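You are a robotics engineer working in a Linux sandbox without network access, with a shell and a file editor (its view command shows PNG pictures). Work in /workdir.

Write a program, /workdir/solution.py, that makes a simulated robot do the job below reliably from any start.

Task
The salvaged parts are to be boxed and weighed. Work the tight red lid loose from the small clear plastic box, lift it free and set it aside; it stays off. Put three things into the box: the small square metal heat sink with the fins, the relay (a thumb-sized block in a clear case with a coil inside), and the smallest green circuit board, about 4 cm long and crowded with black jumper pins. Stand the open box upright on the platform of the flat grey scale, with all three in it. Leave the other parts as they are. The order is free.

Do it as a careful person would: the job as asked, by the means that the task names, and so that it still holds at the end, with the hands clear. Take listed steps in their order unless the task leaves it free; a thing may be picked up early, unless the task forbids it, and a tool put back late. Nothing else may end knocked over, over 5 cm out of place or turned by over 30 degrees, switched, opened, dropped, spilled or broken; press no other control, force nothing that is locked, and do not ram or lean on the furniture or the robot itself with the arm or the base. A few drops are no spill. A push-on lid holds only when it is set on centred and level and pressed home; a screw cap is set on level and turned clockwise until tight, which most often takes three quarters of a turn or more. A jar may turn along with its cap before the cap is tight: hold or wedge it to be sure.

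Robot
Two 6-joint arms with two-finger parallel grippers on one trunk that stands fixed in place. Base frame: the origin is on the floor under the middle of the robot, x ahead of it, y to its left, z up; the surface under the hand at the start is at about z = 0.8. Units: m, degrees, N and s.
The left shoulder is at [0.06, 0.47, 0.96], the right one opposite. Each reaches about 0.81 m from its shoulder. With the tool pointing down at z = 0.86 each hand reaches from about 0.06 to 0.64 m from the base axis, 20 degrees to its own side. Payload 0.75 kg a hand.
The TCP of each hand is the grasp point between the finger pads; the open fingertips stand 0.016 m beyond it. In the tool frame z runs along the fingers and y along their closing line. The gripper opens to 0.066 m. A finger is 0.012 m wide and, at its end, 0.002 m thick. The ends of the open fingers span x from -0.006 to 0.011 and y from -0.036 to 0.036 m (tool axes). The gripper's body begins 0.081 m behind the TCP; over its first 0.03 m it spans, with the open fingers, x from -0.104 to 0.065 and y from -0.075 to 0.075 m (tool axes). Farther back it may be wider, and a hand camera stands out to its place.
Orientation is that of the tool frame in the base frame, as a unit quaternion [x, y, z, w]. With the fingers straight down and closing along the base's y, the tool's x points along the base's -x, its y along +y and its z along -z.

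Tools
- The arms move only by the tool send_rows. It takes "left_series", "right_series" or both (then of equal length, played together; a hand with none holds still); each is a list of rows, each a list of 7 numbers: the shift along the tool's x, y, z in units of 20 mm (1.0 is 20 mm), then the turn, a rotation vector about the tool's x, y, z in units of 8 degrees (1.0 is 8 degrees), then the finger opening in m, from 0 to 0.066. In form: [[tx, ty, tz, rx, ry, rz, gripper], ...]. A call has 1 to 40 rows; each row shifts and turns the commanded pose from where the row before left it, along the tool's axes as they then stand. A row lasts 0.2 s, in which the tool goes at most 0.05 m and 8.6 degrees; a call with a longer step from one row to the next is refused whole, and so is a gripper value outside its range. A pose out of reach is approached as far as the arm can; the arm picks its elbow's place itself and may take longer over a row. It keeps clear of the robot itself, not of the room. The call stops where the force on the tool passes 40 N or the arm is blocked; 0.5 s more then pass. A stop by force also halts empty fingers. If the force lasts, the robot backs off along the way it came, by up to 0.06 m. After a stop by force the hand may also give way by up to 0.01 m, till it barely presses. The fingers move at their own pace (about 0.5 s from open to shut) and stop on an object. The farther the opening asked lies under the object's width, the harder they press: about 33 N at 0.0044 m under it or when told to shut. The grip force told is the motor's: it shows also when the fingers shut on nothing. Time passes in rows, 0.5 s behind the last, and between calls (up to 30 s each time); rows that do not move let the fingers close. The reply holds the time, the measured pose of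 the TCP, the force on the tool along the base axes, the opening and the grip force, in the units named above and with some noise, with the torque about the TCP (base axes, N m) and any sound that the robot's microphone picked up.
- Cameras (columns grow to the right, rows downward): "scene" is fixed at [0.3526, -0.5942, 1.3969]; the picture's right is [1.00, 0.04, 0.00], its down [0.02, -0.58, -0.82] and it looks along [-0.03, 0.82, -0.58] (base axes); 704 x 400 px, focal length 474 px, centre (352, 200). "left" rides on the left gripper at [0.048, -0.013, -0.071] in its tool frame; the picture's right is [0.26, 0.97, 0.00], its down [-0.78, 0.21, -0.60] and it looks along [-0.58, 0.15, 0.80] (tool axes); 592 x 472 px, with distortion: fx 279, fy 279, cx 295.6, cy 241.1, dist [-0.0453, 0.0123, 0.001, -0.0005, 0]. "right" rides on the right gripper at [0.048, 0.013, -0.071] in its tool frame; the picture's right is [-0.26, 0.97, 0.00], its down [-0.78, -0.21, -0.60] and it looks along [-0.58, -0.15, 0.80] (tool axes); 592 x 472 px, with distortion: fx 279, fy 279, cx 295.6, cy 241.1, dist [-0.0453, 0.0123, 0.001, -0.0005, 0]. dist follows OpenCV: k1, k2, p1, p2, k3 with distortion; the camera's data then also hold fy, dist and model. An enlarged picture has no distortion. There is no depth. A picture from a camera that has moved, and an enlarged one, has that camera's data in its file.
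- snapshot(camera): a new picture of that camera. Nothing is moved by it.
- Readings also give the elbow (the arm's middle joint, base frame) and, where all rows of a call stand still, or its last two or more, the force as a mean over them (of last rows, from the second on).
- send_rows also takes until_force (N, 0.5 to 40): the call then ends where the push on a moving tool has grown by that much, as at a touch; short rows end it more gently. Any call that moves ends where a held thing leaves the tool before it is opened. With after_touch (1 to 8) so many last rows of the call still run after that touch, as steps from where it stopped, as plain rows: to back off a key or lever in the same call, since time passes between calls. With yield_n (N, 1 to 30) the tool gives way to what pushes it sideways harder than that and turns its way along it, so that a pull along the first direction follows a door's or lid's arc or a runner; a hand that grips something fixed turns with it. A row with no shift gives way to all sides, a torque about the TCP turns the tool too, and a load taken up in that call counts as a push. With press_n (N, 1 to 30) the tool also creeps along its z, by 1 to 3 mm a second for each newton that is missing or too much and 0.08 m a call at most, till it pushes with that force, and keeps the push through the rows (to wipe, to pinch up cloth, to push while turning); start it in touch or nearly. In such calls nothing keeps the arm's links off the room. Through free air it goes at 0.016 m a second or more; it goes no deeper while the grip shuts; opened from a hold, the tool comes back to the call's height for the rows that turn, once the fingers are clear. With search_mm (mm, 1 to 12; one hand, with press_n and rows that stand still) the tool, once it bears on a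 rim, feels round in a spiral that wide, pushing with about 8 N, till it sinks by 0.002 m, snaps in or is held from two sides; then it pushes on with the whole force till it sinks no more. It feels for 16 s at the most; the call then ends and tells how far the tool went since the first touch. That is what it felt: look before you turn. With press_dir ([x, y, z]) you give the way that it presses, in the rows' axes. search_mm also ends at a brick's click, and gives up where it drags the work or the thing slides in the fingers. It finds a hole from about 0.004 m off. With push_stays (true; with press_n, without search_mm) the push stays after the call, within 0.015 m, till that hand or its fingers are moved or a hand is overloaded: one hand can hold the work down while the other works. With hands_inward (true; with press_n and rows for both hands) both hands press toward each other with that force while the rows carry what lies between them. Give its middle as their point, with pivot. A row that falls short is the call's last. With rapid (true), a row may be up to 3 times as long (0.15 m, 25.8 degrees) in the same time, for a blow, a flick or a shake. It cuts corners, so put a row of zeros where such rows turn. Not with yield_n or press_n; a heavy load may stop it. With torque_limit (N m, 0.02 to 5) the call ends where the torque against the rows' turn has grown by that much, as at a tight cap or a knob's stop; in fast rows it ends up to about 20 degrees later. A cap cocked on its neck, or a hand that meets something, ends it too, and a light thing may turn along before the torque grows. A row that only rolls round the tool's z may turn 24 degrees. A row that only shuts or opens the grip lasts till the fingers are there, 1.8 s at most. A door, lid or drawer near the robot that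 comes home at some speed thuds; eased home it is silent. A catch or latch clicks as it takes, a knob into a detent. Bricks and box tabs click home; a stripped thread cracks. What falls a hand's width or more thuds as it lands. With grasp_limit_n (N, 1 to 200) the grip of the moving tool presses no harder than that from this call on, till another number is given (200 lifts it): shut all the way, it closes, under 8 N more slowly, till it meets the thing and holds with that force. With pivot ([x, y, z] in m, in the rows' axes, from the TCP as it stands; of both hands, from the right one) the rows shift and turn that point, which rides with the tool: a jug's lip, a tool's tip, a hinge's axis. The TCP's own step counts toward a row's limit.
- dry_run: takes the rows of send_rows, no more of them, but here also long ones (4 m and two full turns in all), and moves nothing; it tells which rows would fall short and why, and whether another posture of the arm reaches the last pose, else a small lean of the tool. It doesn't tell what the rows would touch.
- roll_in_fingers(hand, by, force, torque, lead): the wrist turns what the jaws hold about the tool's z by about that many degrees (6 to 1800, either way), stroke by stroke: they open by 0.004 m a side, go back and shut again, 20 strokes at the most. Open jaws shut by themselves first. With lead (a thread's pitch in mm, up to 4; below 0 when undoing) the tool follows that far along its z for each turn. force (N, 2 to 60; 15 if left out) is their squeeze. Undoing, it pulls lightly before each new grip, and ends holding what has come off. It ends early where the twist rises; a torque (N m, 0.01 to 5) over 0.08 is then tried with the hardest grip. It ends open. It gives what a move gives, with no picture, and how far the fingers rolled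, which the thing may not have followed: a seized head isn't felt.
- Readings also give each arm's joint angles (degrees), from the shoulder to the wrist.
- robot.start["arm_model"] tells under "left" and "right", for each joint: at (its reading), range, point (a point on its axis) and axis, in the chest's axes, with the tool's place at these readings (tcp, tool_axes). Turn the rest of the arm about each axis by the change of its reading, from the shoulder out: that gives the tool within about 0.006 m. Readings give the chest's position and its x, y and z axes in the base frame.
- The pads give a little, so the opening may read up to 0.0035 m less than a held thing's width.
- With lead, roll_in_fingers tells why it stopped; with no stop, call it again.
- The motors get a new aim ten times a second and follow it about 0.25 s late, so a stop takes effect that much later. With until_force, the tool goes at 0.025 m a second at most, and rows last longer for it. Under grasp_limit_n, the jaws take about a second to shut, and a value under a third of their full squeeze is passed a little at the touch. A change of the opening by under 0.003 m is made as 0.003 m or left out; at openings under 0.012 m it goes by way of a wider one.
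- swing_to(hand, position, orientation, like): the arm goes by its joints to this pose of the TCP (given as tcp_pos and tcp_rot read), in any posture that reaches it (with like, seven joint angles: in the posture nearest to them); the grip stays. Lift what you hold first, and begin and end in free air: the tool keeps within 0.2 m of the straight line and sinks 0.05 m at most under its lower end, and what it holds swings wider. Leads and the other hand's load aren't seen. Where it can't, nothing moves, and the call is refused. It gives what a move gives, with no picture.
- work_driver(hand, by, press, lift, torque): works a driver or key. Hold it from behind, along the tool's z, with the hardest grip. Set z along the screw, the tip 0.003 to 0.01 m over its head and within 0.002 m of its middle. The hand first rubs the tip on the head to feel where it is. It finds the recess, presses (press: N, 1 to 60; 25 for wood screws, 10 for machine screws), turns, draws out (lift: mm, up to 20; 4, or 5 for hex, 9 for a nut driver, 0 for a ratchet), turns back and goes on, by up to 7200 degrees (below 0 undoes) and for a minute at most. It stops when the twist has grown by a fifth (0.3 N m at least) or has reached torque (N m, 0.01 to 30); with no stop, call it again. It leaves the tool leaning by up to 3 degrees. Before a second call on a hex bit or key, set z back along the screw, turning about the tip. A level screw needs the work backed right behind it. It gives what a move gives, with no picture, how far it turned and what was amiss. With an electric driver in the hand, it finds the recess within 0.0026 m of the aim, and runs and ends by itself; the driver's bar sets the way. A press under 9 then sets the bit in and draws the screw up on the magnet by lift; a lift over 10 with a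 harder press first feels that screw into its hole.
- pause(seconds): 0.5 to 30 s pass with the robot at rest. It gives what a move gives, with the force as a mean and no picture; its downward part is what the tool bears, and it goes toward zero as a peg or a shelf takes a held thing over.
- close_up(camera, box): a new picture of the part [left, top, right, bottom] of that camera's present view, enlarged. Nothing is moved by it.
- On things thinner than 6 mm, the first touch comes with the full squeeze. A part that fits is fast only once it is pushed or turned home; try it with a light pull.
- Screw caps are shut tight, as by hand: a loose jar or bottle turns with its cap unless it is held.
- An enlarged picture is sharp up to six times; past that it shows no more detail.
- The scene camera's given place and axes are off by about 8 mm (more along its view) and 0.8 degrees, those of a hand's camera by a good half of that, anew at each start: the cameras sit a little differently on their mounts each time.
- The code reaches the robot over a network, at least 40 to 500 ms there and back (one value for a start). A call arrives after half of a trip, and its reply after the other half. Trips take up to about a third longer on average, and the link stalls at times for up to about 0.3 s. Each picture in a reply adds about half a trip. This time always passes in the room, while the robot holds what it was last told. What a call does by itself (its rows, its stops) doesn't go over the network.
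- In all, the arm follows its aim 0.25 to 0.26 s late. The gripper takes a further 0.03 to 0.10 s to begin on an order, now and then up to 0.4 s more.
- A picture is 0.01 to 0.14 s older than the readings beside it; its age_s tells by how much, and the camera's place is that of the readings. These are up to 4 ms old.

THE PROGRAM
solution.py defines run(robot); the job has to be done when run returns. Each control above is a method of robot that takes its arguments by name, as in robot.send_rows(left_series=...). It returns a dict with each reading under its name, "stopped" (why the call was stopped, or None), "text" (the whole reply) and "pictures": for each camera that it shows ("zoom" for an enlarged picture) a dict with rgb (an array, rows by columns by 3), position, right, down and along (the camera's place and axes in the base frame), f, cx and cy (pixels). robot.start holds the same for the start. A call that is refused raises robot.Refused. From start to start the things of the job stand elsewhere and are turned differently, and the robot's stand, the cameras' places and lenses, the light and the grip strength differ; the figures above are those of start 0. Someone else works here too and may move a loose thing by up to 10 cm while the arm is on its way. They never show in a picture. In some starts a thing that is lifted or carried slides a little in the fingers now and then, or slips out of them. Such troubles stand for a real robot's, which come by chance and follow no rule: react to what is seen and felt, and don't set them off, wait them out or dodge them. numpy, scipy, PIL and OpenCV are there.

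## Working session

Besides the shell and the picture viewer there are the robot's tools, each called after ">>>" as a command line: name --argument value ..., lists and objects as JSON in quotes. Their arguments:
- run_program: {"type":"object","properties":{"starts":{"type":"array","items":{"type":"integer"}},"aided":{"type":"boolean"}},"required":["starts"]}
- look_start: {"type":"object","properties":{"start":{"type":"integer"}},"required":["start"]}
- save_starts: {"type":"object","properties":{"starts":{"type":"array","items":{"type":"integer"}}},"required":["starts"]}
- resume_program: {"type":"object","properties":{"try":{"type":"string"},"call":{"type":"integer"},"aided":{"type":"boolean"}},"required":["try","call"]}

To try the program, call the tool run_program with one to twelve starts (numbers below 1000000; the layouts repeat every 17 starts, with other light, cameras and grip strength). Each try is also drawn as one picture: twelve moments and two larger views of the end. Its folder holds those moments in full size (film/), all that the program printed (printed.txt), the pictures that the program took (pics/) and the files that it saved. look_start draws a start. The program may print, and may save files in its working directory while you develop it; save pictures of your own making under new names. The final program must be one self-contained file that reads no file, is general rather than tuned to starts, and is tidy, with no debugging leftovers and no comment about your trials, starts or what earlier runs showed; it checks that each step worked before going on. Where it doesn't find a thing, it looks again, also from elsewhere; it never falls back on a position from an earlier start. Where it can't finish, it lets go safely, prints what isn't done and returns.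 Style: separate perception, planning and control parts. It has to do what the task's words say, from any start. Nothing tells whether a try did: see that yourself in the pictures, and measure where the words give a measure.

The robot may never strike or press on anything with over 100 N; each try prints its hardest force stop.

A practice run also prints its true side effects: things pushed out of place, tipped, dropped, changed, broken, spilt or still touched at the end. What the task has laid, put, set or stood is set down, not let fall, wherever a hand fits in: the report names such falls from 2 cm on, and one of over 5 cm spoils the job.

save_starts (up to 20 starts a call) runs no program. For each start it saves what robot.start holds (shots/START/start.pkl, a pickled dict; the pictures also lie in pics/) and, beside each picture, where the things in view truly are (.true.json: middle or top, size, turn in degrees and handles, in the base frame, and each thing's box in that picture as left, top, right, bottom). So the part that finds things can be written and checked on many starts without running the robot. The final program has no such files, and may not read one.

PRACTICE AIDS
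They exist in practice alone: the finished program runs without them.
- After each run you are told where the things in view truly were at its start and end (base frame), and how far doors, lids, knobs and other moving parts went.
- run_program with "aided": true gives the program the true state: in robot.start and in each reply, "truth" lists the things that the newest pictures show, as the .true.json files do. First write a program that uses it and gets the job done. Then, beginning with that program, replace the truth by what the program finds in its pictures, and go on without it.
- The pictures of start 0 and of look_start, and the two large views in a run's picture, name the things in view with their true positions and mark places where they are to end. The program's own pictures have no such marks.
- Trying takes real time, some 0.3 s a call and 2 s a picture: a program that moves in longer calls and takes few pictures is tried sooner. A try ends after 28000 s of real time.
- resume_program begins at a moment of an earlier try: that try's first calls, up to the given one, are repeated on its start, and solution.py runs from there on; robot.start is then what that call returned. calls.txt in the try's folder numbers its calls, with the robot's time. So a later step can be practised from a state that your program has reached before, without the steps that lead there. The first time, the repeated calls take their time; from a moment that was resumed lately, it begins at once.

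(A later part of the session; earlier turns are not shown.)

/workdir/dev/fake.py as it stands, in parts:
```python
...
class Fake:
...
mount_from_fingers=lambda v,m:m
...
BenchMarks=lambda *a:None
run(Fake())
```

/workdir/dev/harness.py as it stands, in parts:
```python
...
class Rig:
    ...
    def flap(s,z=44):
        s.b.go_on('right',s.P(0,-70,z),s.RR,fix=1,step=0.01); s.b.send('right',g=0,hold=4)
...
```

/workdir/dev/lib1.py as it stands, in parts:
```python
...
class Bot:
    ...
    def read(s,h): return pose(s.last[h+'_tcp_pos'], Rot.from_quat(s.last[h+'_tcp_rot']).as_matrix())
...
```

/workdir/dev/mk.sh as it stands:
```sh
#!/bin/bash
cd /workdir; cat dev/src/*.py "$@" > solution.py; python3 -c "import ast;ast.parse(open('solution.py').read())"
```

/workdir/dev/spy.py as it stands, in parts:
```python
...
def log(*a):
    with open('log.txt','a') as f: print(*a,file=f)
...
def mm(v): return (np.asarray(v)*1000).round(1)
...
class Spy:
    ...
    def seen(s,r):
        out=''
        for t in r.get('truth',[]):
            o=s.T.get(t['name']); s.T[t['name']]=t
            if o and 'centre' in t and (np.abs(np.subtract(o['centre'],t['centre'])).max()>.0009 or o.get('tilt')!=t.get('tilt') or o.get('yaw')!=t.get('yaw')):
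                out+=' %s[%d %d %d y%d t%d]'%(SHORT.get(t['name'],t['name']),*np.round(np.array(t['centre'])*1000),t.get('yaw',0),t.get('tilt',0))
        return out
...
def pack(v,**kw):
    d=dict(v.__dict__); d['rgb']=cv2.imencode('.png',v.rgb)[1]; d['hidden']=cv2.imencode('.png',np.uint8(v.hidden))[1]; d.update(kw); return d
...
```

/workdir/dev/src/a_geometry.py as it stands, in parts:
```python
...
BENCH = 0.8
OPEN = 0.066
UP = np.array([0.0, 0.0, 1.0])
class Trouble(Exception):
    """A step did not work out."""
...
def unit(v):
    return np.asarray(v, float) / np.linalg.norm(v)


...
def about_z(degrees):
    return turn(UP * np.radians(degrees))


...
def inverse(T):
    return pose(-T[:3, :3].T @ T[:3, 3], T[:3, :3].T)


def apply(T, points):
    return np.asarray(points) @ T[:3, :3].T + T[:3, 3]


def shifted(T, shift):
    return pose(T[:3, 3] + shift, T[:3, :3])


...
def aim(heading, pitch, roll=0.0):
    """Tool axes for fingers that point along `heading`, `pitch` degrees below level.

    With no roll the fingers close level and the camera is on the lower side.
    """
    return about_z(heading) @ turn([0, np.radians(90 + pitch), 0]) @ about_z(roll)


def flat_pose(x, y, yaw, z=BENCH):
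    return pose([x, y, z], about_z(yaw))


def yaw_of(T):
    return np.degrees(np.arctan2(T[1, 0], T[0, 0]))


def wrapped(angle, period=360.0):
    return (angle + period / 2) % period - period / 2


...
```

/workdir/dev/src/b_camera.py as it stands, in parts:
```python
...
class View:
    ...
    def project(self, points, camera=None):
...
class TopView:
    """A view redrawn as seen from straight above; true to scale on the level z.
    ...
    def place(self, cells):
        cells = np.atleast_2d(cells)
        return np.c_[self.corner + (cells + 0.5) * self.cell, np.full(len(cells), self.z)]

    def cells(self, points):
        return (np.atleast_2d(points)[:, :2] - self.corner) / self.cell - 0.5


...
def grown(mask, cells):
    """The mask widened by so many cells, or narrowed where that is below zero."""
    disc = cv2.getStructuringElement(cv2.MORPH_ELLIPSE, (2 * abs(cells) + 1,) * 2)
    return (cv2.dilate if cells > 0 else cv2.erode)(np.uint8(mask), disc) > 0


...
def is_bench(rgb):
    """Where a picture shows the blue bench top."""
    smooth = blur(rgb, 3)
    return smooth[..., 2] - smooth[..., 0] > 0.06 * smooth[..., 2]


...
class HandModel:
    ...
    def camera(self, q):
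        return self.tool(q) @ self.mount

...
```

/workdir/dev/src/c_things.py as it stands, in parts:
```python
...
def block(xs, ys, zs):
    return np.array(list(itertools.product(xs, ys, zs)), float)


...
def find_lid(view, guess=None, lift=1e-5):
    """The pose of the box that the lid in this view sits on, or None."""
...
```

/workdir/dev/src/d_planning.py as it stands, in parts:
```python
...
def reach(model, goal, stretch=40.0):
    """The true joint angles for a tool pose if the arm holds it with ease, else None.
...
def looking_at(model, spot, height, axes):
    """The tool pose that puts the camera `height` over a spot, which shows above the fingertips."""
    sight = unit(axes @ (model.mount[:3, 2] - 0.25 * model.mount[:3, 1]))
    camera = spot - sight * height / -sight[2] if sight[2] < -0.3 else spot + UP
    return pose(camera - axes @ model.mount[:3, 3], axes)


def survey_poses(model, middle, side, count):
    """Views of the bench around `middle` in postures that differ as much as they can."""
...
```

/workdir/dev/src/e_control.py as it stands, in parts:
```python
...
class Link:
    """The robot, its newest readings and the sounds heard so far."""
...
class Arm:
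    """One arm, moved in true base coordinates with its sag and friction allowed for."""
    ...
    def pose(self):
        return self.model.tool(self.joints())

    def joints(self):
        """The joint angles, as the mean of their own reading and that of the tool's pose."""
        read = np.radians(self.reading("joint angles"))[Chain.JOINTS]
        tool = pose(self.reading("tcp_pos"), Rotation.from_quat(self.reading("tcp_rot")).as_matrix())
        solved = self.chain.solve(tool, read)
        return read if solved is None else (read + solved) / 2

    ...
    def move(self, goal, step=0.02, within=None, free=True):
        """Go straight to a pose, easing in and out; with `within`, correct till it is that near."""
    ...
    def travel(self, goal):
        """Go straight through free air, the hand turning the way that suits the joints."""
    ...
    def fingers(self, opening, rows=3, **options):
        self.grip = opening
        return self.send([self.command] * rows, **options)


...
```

View /workdir/dev/a.png

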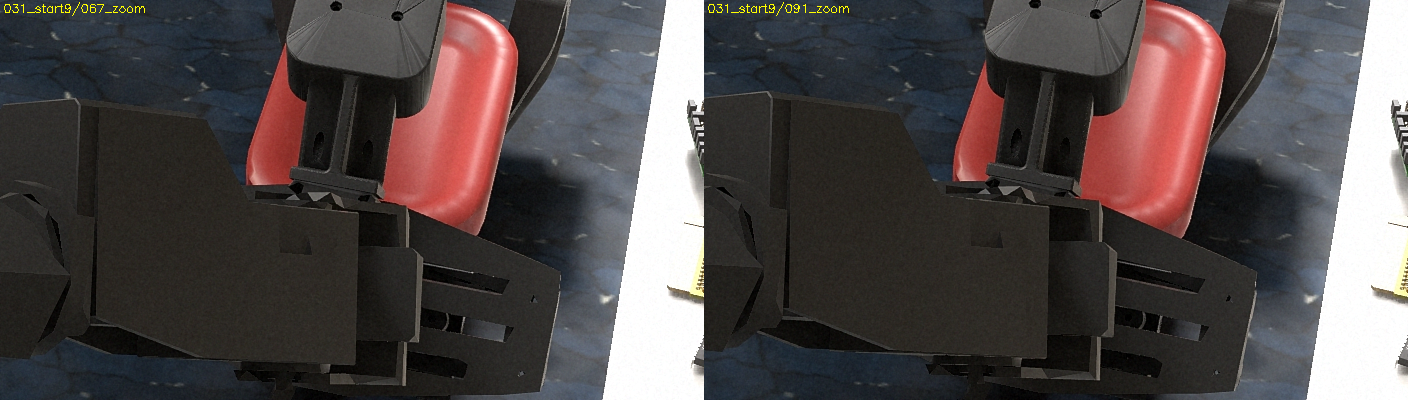

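```bash
cd /workdir; awk '/=== TRIAL/{n++} n==1||n==2' runs/031_start9/log.txt | grep -v "  err" | cut -c1-230 | head -32
```

```text
=== TRIAL vee (0, 22, 38, -60, 21, 43, 36)
42 t98    L n27 p[421.6 218.2 918.9] pitch38 F[-2  2  4] w66.1/0 q[  16   17  112   62   58 -117]  
43 t100    L n6 p[422.6 216.8 823.8] pitch38 F[4 2 6] w66.1/0 q[  17   30  115   74   51 -135]  
44 t101    L n4 p[423.8 187.7 822.7] pitch38 F[-12   5   6] w66.1/0 q[  21   31  112   75   50 -132]  
45 t102    L n2 p[421.8 187.8 820.4] pitch38 F[14 -4 -9] w66.1/0 q[  21   31  112   75   50 -133]  
46 t103    L n2 p[420.9 186.6 820.6] pitch38 F[ 13  -5 -10] w66.1/0 q[  21   31  112   76   50 -133]  
47 t104    L n2 p[420.9 186.6 821.1] pitch38 F[-2  0 -9] w66.1/0 q[  21   31  112   76   50 -133]  
48 t110    R n22 p[422.9  33.8 923.5] pitch43 F[-14 -15   1] w36.0/0 q[ 44  37  74  49  46 -75]  
49 t112    R n7 p[420.1  34.9 820.8] pitch43 F[-5 -4  5] w36.0/0 q[ 44  47  77  62  38 -91]  
50 t114    R n5 p[424.4  73.7 821.1] pitch43 F[-17 -19   5] w36.0/0 q[ 47  52  66  55  39 -81]  box[421 137 826 y-91 t0] lid[421 137 851 y-91 t0] 
    STATE r L[ 0 45 24] p38 w66/0 F[ 3  0 -9] R[  3 -67  21] p43 w36/0 F[-17 -19   5] b[1 7 0]/t0/y-1 l0/t0
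51 t115    L n3 p[423.4 183.4 823.4] pitch38 F[-9  7  7] w66.1/0 q[  21   31  112   76   49 -133]  box[421 134 827 y-91 t1] lid[421 134 860 y-91 t6]  heard: pop
    STATE 48 L[ 0 45 23] p38 w66/0 F[-9  7  7] R[  2 -64  21] p43 w36/0 F[-15 -17   4] b[1 4 1]/t1/y-1 l9/t6
POP vee 0 22 38 -60 21 43 36 @ 48 L[ 0 45 23] p38 w66/0 F[-9  7  7] R[  2 -64  21] p43 w36/0 F[-15 -17   4] b[1 4 1]/t1/y-1 l9/t6 
52  close_up scene   
53 t116    L n3 p[423.3 183.  822.8] pitch38 F[-8  7  6] w66.1/0 q[  21   31  112   76   49 -133]  lid[421 134 860 y-91 t7] 
54 t118    R n5 p[426.1  32.5 823.8] pitch43 F[17 16 -9] w36.0/0 q[ 44  47  76  61  39 -90]  box[420 132 826 y-91 t0] lid[420 132 853 y-91 t0] 
55 t120    R n5 p[426.   31.9 883. ] pitch43 F[-2  0 -9] w36.0/0 q[ 43  41  75  53  43 -80]  
56 t121    L n5 p[420.7 222.1 824. ] pitch38 F[ 13  -5 -10] w66.1/0 q[  16   30  116   74   52 -137]  
57 t123    L n5 p[422.8 223.4 885.2] pitch38 F[ -2   0 -10] w66.1/0 q[  16   21  114   66   55 -124]  
58 t128    L n20 p[420.4 134.9 926.3] pitch75 F[ 2 -1 -7] w0.0/18 q[ 44  20  90   0  55 -11]  
59 t129    L n4 p[422.  135.7 884.8] pitch75 F[ 2 -2  5] w0.0/18 q[ 44  23  93   0  48 -11]  
60 t131    L n5 p[422.2 135.8 872.8] pitch75 F[ 3 -4 14] w0.0/18 q[ 43  24  94   1  46 -12]  lid[420 132 851 y-91 t0]  heard: snap
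61 t132    L n4 p[422.6 137.8 924.6] pitch75 F[-1  0 -9] w65.5/0 q[ 43  20  90   1  56 -11]  
62 t137    L n18 p[423.5 235.3 925.4] pitch45 F[16 -4 -3] w65.5/0 q[  16   14  110   52   58 -108]  
=== TRIAL vee (2, 22, 38, -60, 21, 43, 36)
63 t138    L n3 p[424.6 219.5 919.9] pitch38 F[ 2 -1  5] w65.5/0 q[  16   17  111   62   58 -117]  
64 t140    L n6 p[426.  218.3 823. ] pitch38 F[-12   5   6] w65.5/0 q[  16   31  113   72   53 -134]  
65 t141    L n4 p[424.3 188.  822. ] pitch38 F[-12   6   7] w65.5/0 q[  20   32  111   74   50 -133]  
66 t142    R n2 p[422.3  36.1 879.1] pitch43 F[6 2 5] w36.0/0 q[ 44  41  76  55  41 -82]  
67 t144    R n4 p[418.3  35.7 821.5] pitch43 F[4 2 5] w36.0/0 q[ 45  46  78  62  36 -90]  
68 t146    R n6 p[421.6  74.8 820.4] pitch43 F[-17 -18   6] w36.0/0 q[ 47  52  66  54  38 -80]  box[421 137 826 y-91 t0] lid[421 137 851 y-91 t0] 
```

```bash
cd /workdir; cat >> dev/src/c_things.py <<'EOF'
class Thing:
    """Something to be found: its size (long along y), its finder and where it was last seen."""

    def __init__(self, name, size, finder, span):
        self.name, self.size, self.finder, self.span = name, np.array(size), finder, span
        self.pose = None

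    def corners(self):
        x, y, z = self.size
        return block((-x / 2, x / 2), (-y / 2, y / 2), (0, z))

    def middle(self):
        return self.pose[:3, 3] + UP * self.size[2] / 2


EOF
cat >> dev/src/d_planning.py <<'EOF'
FINGERTIP = np.array([[-0.006, 0, 0.016], [0.011, 0, 0.016]])
CLEAR = BENCH + 0.1


def at_height(T, z):
    return pose(np.r_[T[:2, 3], z], T[:3, :3])


def backed(T, distance):
    """The tool pose drawn back along its fingers."""
    return shifted(T, -distance * T[:3, 2])


def bearing(model, point):
    """The heading from the arm's shoulder to a point."""
    x, y = (point - model.chain.points[1])[:2]
    return np.degrees(np.arctan2(y, x))


def within_reach(model, *goals, stretch=38.0):
    """Whether the arm holds these poses with ease, and can rise from them to the travelling height."""
    return all(reach(model, goal, stretch) is not None
               and reach(model, at_height(goal, max(goal[2, 3], CLEAR)), 30) is not None for goal in goals)


def viewpoint(model, spot, height, swing=0.0):
    """A tool pose with a view of the spot, as steep as the arm's reach allows; None if there is none."""
    for pitch in (85, 75, 65, 55, 45):
        goal = looking_at(model, spot, height, aim(bearing(model, spot) + swing, pitch))
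        if goal[2, 3] > CLEAR - 0.015 and reach(model, goal, 45) is not None:
            return goal
    return None


def part_grasps(model, part, crosswise):
    """Grasps of a lying part across its sides, as (cost, tool pose, width)."""
    for quarter in range(0, 4, 1 if crosswise else 2):
        for skew, pitch in itertools.product((0, -10, 10), range(90, 37, -4)):
            heading = yaw_of(part.pose) + 90 * (quarter + 1) + skew
            axes = aim(heading, pitch)
            position = part.pose[:3, 3] - axes @ [0.003, 0, 0.008]
            position[2] = part.pose[2, 3] + 0.0025 - (FINGERTIP @ axes[2]).min()
            grasp, width = pose(position, axes), part.size[quarter % 2]
            off_line = abs(wrapped(heading - bearing(model, position)))
            if off_line < 120 and within_reach(model, grasp):
                yield 90 - pitch + 2.5 * abs(skew) + 0.15 * off_line + 1500 * width, grasp, width


def release_pose(model, box, part, in_hand, along, floor):
    """The tool pose that holds the part just over `floor` at `along` on the box's long axis.

    The fingers open along that axis, where there is room for them. None if out of reach.
    """
    spot = apply(box, [0, along, floor])
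    lean = bearing(model, spot)
    heading = lean + wrapped(yaw_of(box) - lean, 180)
    for pitch in range(90, 63, -4):
        axes = aim(lean, pitch, lean - heading)
        corners = apply(pose([0, 0, 0], axes) @ in_hand, part.corners())
        lowest = min(corners[:, 2].min(), (FINGERTIP @ axes[2]).min())
        goal = pose(spot - np.r_[corners.mean(0)[:2], lowest - 0.002], axes)
        if within_reach(model, goal):
            return goal
    return None


def end_pose(box, end, distance, height, pitch):
    """A tool pose at one end of the box (+1 or -1), with the fingers pointing at it."""
    return box @ pose([0, end * distance, height], aim(-90 * end, pitch))


def wall_grasps(box):
    """Pinches of a long wall of the open box from above, the steepest first."""
    for pitch, wall, end in itertools.product((70, 62, 55, 48, 43), (-1, 1), (-1, 1)):
        yield box @ pose([wall * 0.0385, 0, 0.046], aim(-90 * end, pitch))


def set_down_pose(model, held, grasp, spot):
    """The tool pose that stands a held thing on a spot, turned as little as the reach allows; or None."""
    for swing in sorted(range(-75, 76, 15), key=abs):
        goal = pose(spot, about_z(swing) @ held[:3, :3]) @ inverse(held) @ grasp
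        if within_reach(model, goal, stretch=42):
            return goal
    return None


class FreeBench:
    """How far each place on the bench is from anything that is not bare bench top."""

    CELL = 0.004

    def __init__(self, views, middle):
        self.tops = [TopView(view, middle, 0.6, BENCH, self.CELL) for view in views]
        bare = np.zeros_like(self.tops[0].seen)
        for view, top in zip(views, self.tops):
            pixels = np.float32(view.project(top.place(np.argwhere(np.ones_like(bare))[:, ::-1])))
            blue = cv2.remap(np.uint8(is_bench(view.rgb)), pixels.reshape(*bare.shape, 2), None, cv2.INTER_NEAREST)
            bare |= top.seen & (top.grain < 0.005) & (blue > 0)
        bare = grown(grown(bare, 1), -1)
        self.room = cv2.distanceTransform(np.pad(np.uint8(bare[1:-1, 1:-1]), 1), cv2.DIST_L2, 5) * self.CELL

    def at(self, point):
        column, row = np.clip(self.tops[0].cells(point)[0].round().astype(int), 0, len(self.room) - 1)
        return self.room[row, column]

    def spots(self, room):
        """Places on a coarse grid with at least this much room around them."""
        return self.tops[0].place(np.argwhere(self.room[::4, ::4] >= room)[:, ::-1] * 4)


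EOF
cat > dev/src/f_job.py <<'EOF'
# ======================================================================================
# The job
# ======================================================================================

class Job:
    def __init__(self, robot):
        self.link = Link(robot)
        self.arms = self.left, self.right = Arm(self.link, "left"), Arm(self.link, "right")
        self.lid = Thing("lid", (0.09, 0.13, 0.06), find_lid, None)
        self.box = Thing("box", (0.082, 0.122, 0.053), find_box, 0.2)
        self.scale = Thing("scale", (0.17, 0.22, 0.018), find_scale, None)
        self.heat_sink = Thing("heat sink", (0.04, 0.04, 0.014), find_heat_sink, 0.14)
        self.relay = Thing("relay", (0.026, 0.036, 0.021), find_relay, 0.14)
        self.board = Thing("circuit board", (0.027, 0.039, 0.019), find_board, 0.14)
        self.bench_views = []

    # ---- getting about -----------------------------------------------------------------

    def rise(self, arm):
        if arm.pose[2, 3] < CLEAR - 0.008:
            arm.move(at_height(arm.pose, CLEAR))

    def park(self, arm):
        goal = pose([0.33, arm.side * 0.42, 1.08], aim(0, 90))
        if np.linalg.norm(arm.pose[:3, 3] - goal[:3, 3]) > 0.03:
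            self.rise(arm)
            arm.travel(goal)

    def bring(self, arm, goal, alone=True):
        """Take a hand to a pose by way of the travelling height, the other arm making room."""
        if alone:
            self.park(self.right if arm is self.left else self.left)
        self.rise(arm)
        arm.travel(at_height(goal, max(goal[2, 3], CLEAR)))
        if goal[2, 3] < CLEAR:
            arm.move(goal)

    # ---- looking -----------------------------------------------------------------------

    def calibrate(self):
        """Learn where the cameras sit on the hands and how far the joint readings are off."""
        for arm in self.arms:
            arm.travel(pose([0.45, arm.side * 0.37, 1.39], aim(-arm.side * 14, 0)))
            mount = mount_from_fingers(arm.look(), arm.model.mount)
            if mount is not None:
                arm.model.mount = mount
        for arm in self.arms:
            self.park(arm)
        middle = self.lid.pose[:3, 3]
        shots, views = [], []
        for index, arm in enumerate(self.arms):
            for goal in survey_poses(arm.model, middle, arm.side, 8):
                self.bring(arm, goal)
                views.append(arm.look())
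                shots.append((index, arm.joints(), BenchMarks(views[-1], middle + [0, arm.side * 0.05, 0])))
        if min(calibrate([arm.model for arm in self.arms], shots)) < 5:
            raise Trouble("the arms could not be calibrated")
        for view, (index, q, _) in zip(views, shots):
            view.pose = self.arms[index].model.camera(q)
        self.bench_views = views

    def glance(self, arm, thing):
        """Look for a thing from where the hand is. Returns how far it lies from where it was thought to be."""
        view = arm.look(thing.middle(), thing.span) if thing.span else arm.look()
        found = thing.finder(view, thing.pose)
        if found is None:
            return np.inf
        moved = np.linalg.norm(found[:2, 3] - thing.pose[:2, 3])
        turned = abs(wrapped(yaw_of(found) - yaw_of(thing.pose), 90 if thing.size[0] == thing.size[1] else 180))
        thing.pose = found
        return moved + 0.0005 * turned

    def find(self, thing, first=None):
        """Look for a thing where it was last seen, then all round there."""
        last = thing.pose[:3, 3]
        arms = sorted(self.arms, key=lambda arm: (arm is not first, -arm.side * (last[1] + 0.05)))
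        for offset, height in [((0, 0), 0.18), ((0, 0), 0.28), ((0, 0.1), 0.25), ((0, -0.1), 0.25)]:
            spot = last + [*offset, 0]
            for arm in arms:
                goal = viewpoint(arm.model, spot, height)
                if goal is None:
                    continue
                self.bring(arm, goal)
                found = thing.finder(arm.look(spot, height) if thing.span else arm.look(), thing.pose)
                if found is not None:
                    thing.pose = found
                    return
        raise Trouble(f"the {thing.name} was not found")

    # ---- the lid -----------------------------------------------------------------------

    def lid_is_loose(self):
        sounds = " ".join(self.link.sounds)
        return sounds.rfind("pop") > sounds.rfind("snap")

    def loosen_lid(self):
        """Wedge the box between both hands, so that one hand's fingers ramp up under a flap."""
        left, right = self.arms
        self.find(self.lid, left)
        box = self.lid.pose
        left.grip, right.grip = OPEN, 0.036
        self.bring(left, end_pose(box, 1, 0.082, 0.022, 45))
        self.bring(right, end_pose(box, -1, 0.09, 0.022, 48), alone=False)
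        left.move(end_pose(box, 1, 0.053, 0.022, 45), step=0.01)
        right.move(end_pose(box, -1, 0.06, 0.021, 48), step=0.01, free=False)
        for distance in np.arange(0.048, 0.022, -0.005):
            if self.lid_is_loose() or left.move(end_pose(box, 1, distance, 0.022, 45), free=False):
                break
        for arm, end, distance in ((right, -1, 0.095), (left, 1, 0.085)):
            arm.move(end_pose(box, end, distance, 0.024, 46), step=0.01)
            self.rise(arm)

    def take_lid_off(self):
        arm, end = self.left, 1
        self.find(self.lid, arm)
        arm.grip = OPEN
        self.bring(arm, end_pose(self.lid.pose, end, 0.095, 0.055, 42))
        self.glance(arm, self.lid)
        arm.move(end_pose(self.lid.pose, end, 0.071, 0.048, 42), step=0.01, within=0.002)
        arm.fingers(0, 4)
        self.box.pose = self.lid.pose
        grasp, held = arm.pose, shifted(self.lid.pose, UP * 0.0355)
        arm.move(shifted(grasp, UP * 0.035), step=0.008)
        bench = FreeBench(self.bench_views, held[:3, 3])
        spots = [s for s in bench.spots(0.09) if np.linalg.norm(s[:2] - held[:2, 3]) > 0.19]
        for spot in sorted(spots, key=lambda s: np.linalg.norm(s - held[:3, 3])):
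            goal = set_down_pose(arm.model, held, grasp, spot)
            if goal is not None and bench.at(apply(goal, [0.048, 0, -0.07])) > 0.025:
                break
        else:
            raise Trouble("there is no room for the lid")
        arm.move(at_height(goal, arm.pose[2, 3]))
        arm.move(at_height(goal, BENCH + 0.021), step=0.01, free=False)
        arm.fingers(OPEN)
        arm.move(shifted(arm.pose, UP * 0.01 - 0.025 * unit(goal[:3, 2] * [1, 1, 0])))
        self.lid.pose = goal @ inverse(grasp) @ held

    # ---- the parts ---------------------------------------------------------------------

    def pick(self, part):
        """Take hold of a part and lift it. Returns the arm and the part's pose in its hand."""
        self.find(part)
        for _ in range(4):
            options = [(cost + 10 * (arm is self.right), arm, grasp, width) for arm in self.arms
                       for cost, grasp, width in part_grasps(arm.model, part, part is not self.relay)]
            if not options:
                raise Trouble(f"the {part.name} is out of reach")
            _, arm, grasp, width = min(options, key=lambda option: option[0])
            planned = part.pose
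            arm.grip = OPEN
            self.bring(arm, shifted(backed(grasp, 0.04), UP * 0.025))
            off = self.glance(arm, part)
            if off < 0.008:
                break
            if off == np.inf:
                self.find(part, arm)
        grasp = shifted(grasp, (part.pose - planned)[:3, 3])
        arm.grip = width + 0.016
        arm.move(shifted(grasp, UP * 0.028))
        arm.move(grasp, step=0.008, within=0.002, free=False)
        arm.fingers(0, 4)
        in_hand = inverse(arm.pose) @ part.pose
        in_hand[1, 3] = 0
        arm.move(at_height(arm.pose, CLEAR), step=0.012)
        return arm, in_hand

    def box_part(self, part, along, floor):
        arm, in_hand = self.pick(part)
        goal = release_pose(arm.model, self.box.pose, part, in_hand, along, floor)
        self.bring(arm, at_height(goal, CLEAR + 0.01))
        self.glance(arm, self.box)
        goal = release_pose(arm.model, self.box.pose, part, in_hand, along, floor)
        arm.move(at_height(goal, CLEAR - 0.015))
        arm.move(goal, step=0.008, free=False)
        arm.fingers(arm.width + 0.009)
        arm.move(at_height(goal, CLEAR + 0.01), step=0.012)
        arm.fingers(OPEN)
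        self.find(self.box, arm)

    # ---- the scale ---------------------------------------------------------------------

    def weigh(self):
        self.find(self.scale, self.right)
        pan = apply(self.scale.pose, [0, 0.018, 0.018])
        for grasp, arm in itertools.product(wall_grasps(self.box.pose), self.arms):
            goal = within_reach(arm.model, grasp) and set_down_pose(arm.model, self.box.pose, grasp, pan)
            if goal is not False and goal is not None:
                break
        else:
            raise Trouble("no arm can carry the box to the scale")
        arm.grip = OPEN
        self.bring(arm, at_height(grasp, CLEAR))
        self.glance(arm, self.box)
        arm.grip = 0.022
        arm.move(shifted(grasp, UP * 0.035))
        arm.move(grasp, step=0.008, within=0.002)
        arm.fingers(0, 4)
        arm.move(shifted(grasp, UP * 0.04), step=0.008)
        arm.move(at_height(goal, arm.pose[2, 3]), step=0.015)
        arm.look()
        arm.move(goal, step=0.005, free=False)
        arm.fingers(0.022)
        arm.move(shifted(goal, UP * 0.05), step=0.01)
        arm.grip = OPEN
        self.box.pose = goal @ inverse(grasp) @ self.box.pose
        self.find(self.box, arm)

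    def work(self):
        self.calibrate()
        self.loosen_lid()
        self.take_lid_off()
        self.find(self.box, self.left)
        self.box_part(self.heat_sink, 0.0, 0.002)
        self.box_part(self.relay, 0.015, 0.016)
        self.box_part(self.board, -0.017, 0.016)
        self.weigh()
        for arm in self.arms:
            self.park(arm)


def run(robot):
    Job(robot).work()
EOF
cat > dev/stub.py <<'EOF'
NAMES={'lid':('lid',90),'box':('parts box',90),'scale':('parts scale',0),'heat sink':('heat sink',0),'relay':('clear relay',0),'circuit board':('jumper board',90)}
G={}
def true_pose(name):
    n,dy=NAMES[name]; t=G['spy'].T.get(n)
    if t is None: return None
    y=t['yaw']+dy
    return flat_pose(*(np.array(t['centre'][:2])+G['spy'].off[:2]),wrapped(y,180) if name in('lid','box') else y,t['foot_top_z'][0] if name!='lid' else .8)
def stub(name):
    def f(view,guess=None): return true_pose(name)
    return f
for k_,n_ in(('find_box','box'),('find_scale','scale'),('find_heat_sink','heat sink'),('find_relay','relay'),('find_board','circuit board')):
    if k_ not in globals(): globals()[k_]=stub(n_)
def run(robot):
    G['spy']=spy=Spy(robot); spy.off=np.zeros(3); job=Job(spy); keep=[]; G['stage']=''
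    look=Arm.look
    def look2(s,*a,**k):
        v=look(s,*a,**k); keep.append(pack(v,h=s.name,kind='zoom' if a else 'full',stage=G['stage'],T=dict(spy.T),off=spy.off,n=spy.n,w=s.width)); return v
    Arm.look=look2
    for name in('calibrate','loosen_lid','take_lid_off','pick','box_part','weigh','find'):
        def wrap(name,fn):
            def g(*a,**k):
                old=G['stage']; G['stage']=old+'/'+name+''.join(':'+x.name for x in a if isinstance(x,Thing)); log('##',G['stage'])
                try: return fn(*a,**k)
                finally: G['stage']=old
            return g
        setattr(job,name,wrap(name,getattr(job,name)))
    cal=job.calibrate
    def cal2():
        cal(); c=spy.T['lid']['centre']; spy.off=np.median([np.r_[f[:2,3]-c[:2],0] for v in job.bench_views[:6] if (f:=find_lid(v)) is not None] or [np.zeros(3)],0); log('off',mm(spy.off))
        for d,v in zip(keep[2:],job.bench_views): d['pose']=v.pose; d['off']=spy.off
    job.calibrate=cal2
    for t in(job.lid,job.box,job.scale,job.heat_sink,job.relay,job.board): t.pose=true_pose(t.name)
    try: job.work()
    finally: pickle.dump(dict(views=keep[2:]),open('views.pkl','wb'))
EOF
dev/mk.sh dev/spy.py dev/stub.py; python3 - <<'EOF'
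s=open('/workdir/dev/fake.py').read()
s=s.replace("run(Fake())","""find_lid=lambda v,g=None:true_pose('lid')
class FreeBench:
    def __init__(s,v,m): s.m=m
    def spots(s,r): return [np.r_[s.m[:2]+[-.04,d],.8] for d in(.3,.4)]
    def at(s,p): return 1
run(Fake())""")
open('/workdir/dev/fake.py','w').write(s)
EOF
for s in 0 1 2 5 8 11 12 14 15; do echo -n "$s: "; python3 dev/fake.py $s 2>&1 | tail -1; grep -A40 "## /weigh$" /tmp/fake/log.txt | grep "w22" | head -2 | tail -1 | cut -c1-120; done
```

```text
0: 136 t0    L n6 p[381.5 130.  846. ] pitch62 F[-1  0  0] w22.0/0 q[ 37  23 106  36  39 -79]  black wire[601 -22 807 y0 t0
1: 135 t0    R n6 p[381.5  30.  846. ] pitch70 F[ 0 -1 -1] w22.0/0 q[ 53  45  64  14  56 -43]  
2: 135 t0    R n6 p[381.5  80.  846. ] pitch70 F[1 0 0] w22.0/0 q[ 56  56  42  12  65 -37]  
5: 135 t0    R n6 p[431.5  80.  846. ] pitch55 F[0 1 2] w22.0/0 q[ 50  56  48  28  52 -53]  
8: 135 t0    R n6 p[381.5  30.  846. ] pitch70 F[0 0 0] w22.0/0 q[ 53  45  64  14  56 -43]  
11: 136 t0    L n6 p[431.5 130.  846. ] pitch55 F[ 0  0 -1] w22.0/0 q[ 31  29  99  46  43 -91]  
12: 136 t0    L n6 p[431.5 130.  846. ] pitch55 F[0 0 0] w22.0/0 q[ 31  29  99  46  42 -91]  
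14: 137 t0    R n6 p[381.5 -20.  846. ] pitch70 F[0 1 0] w22.0/0 q[ 50  37  79  17  50 -49]  
15: 135 t0    R n6 p[431.5  80.  846. ] pitch55 F[0 1 1] w22.0/0 q[ 50  56  48  28  52 -53]  
```

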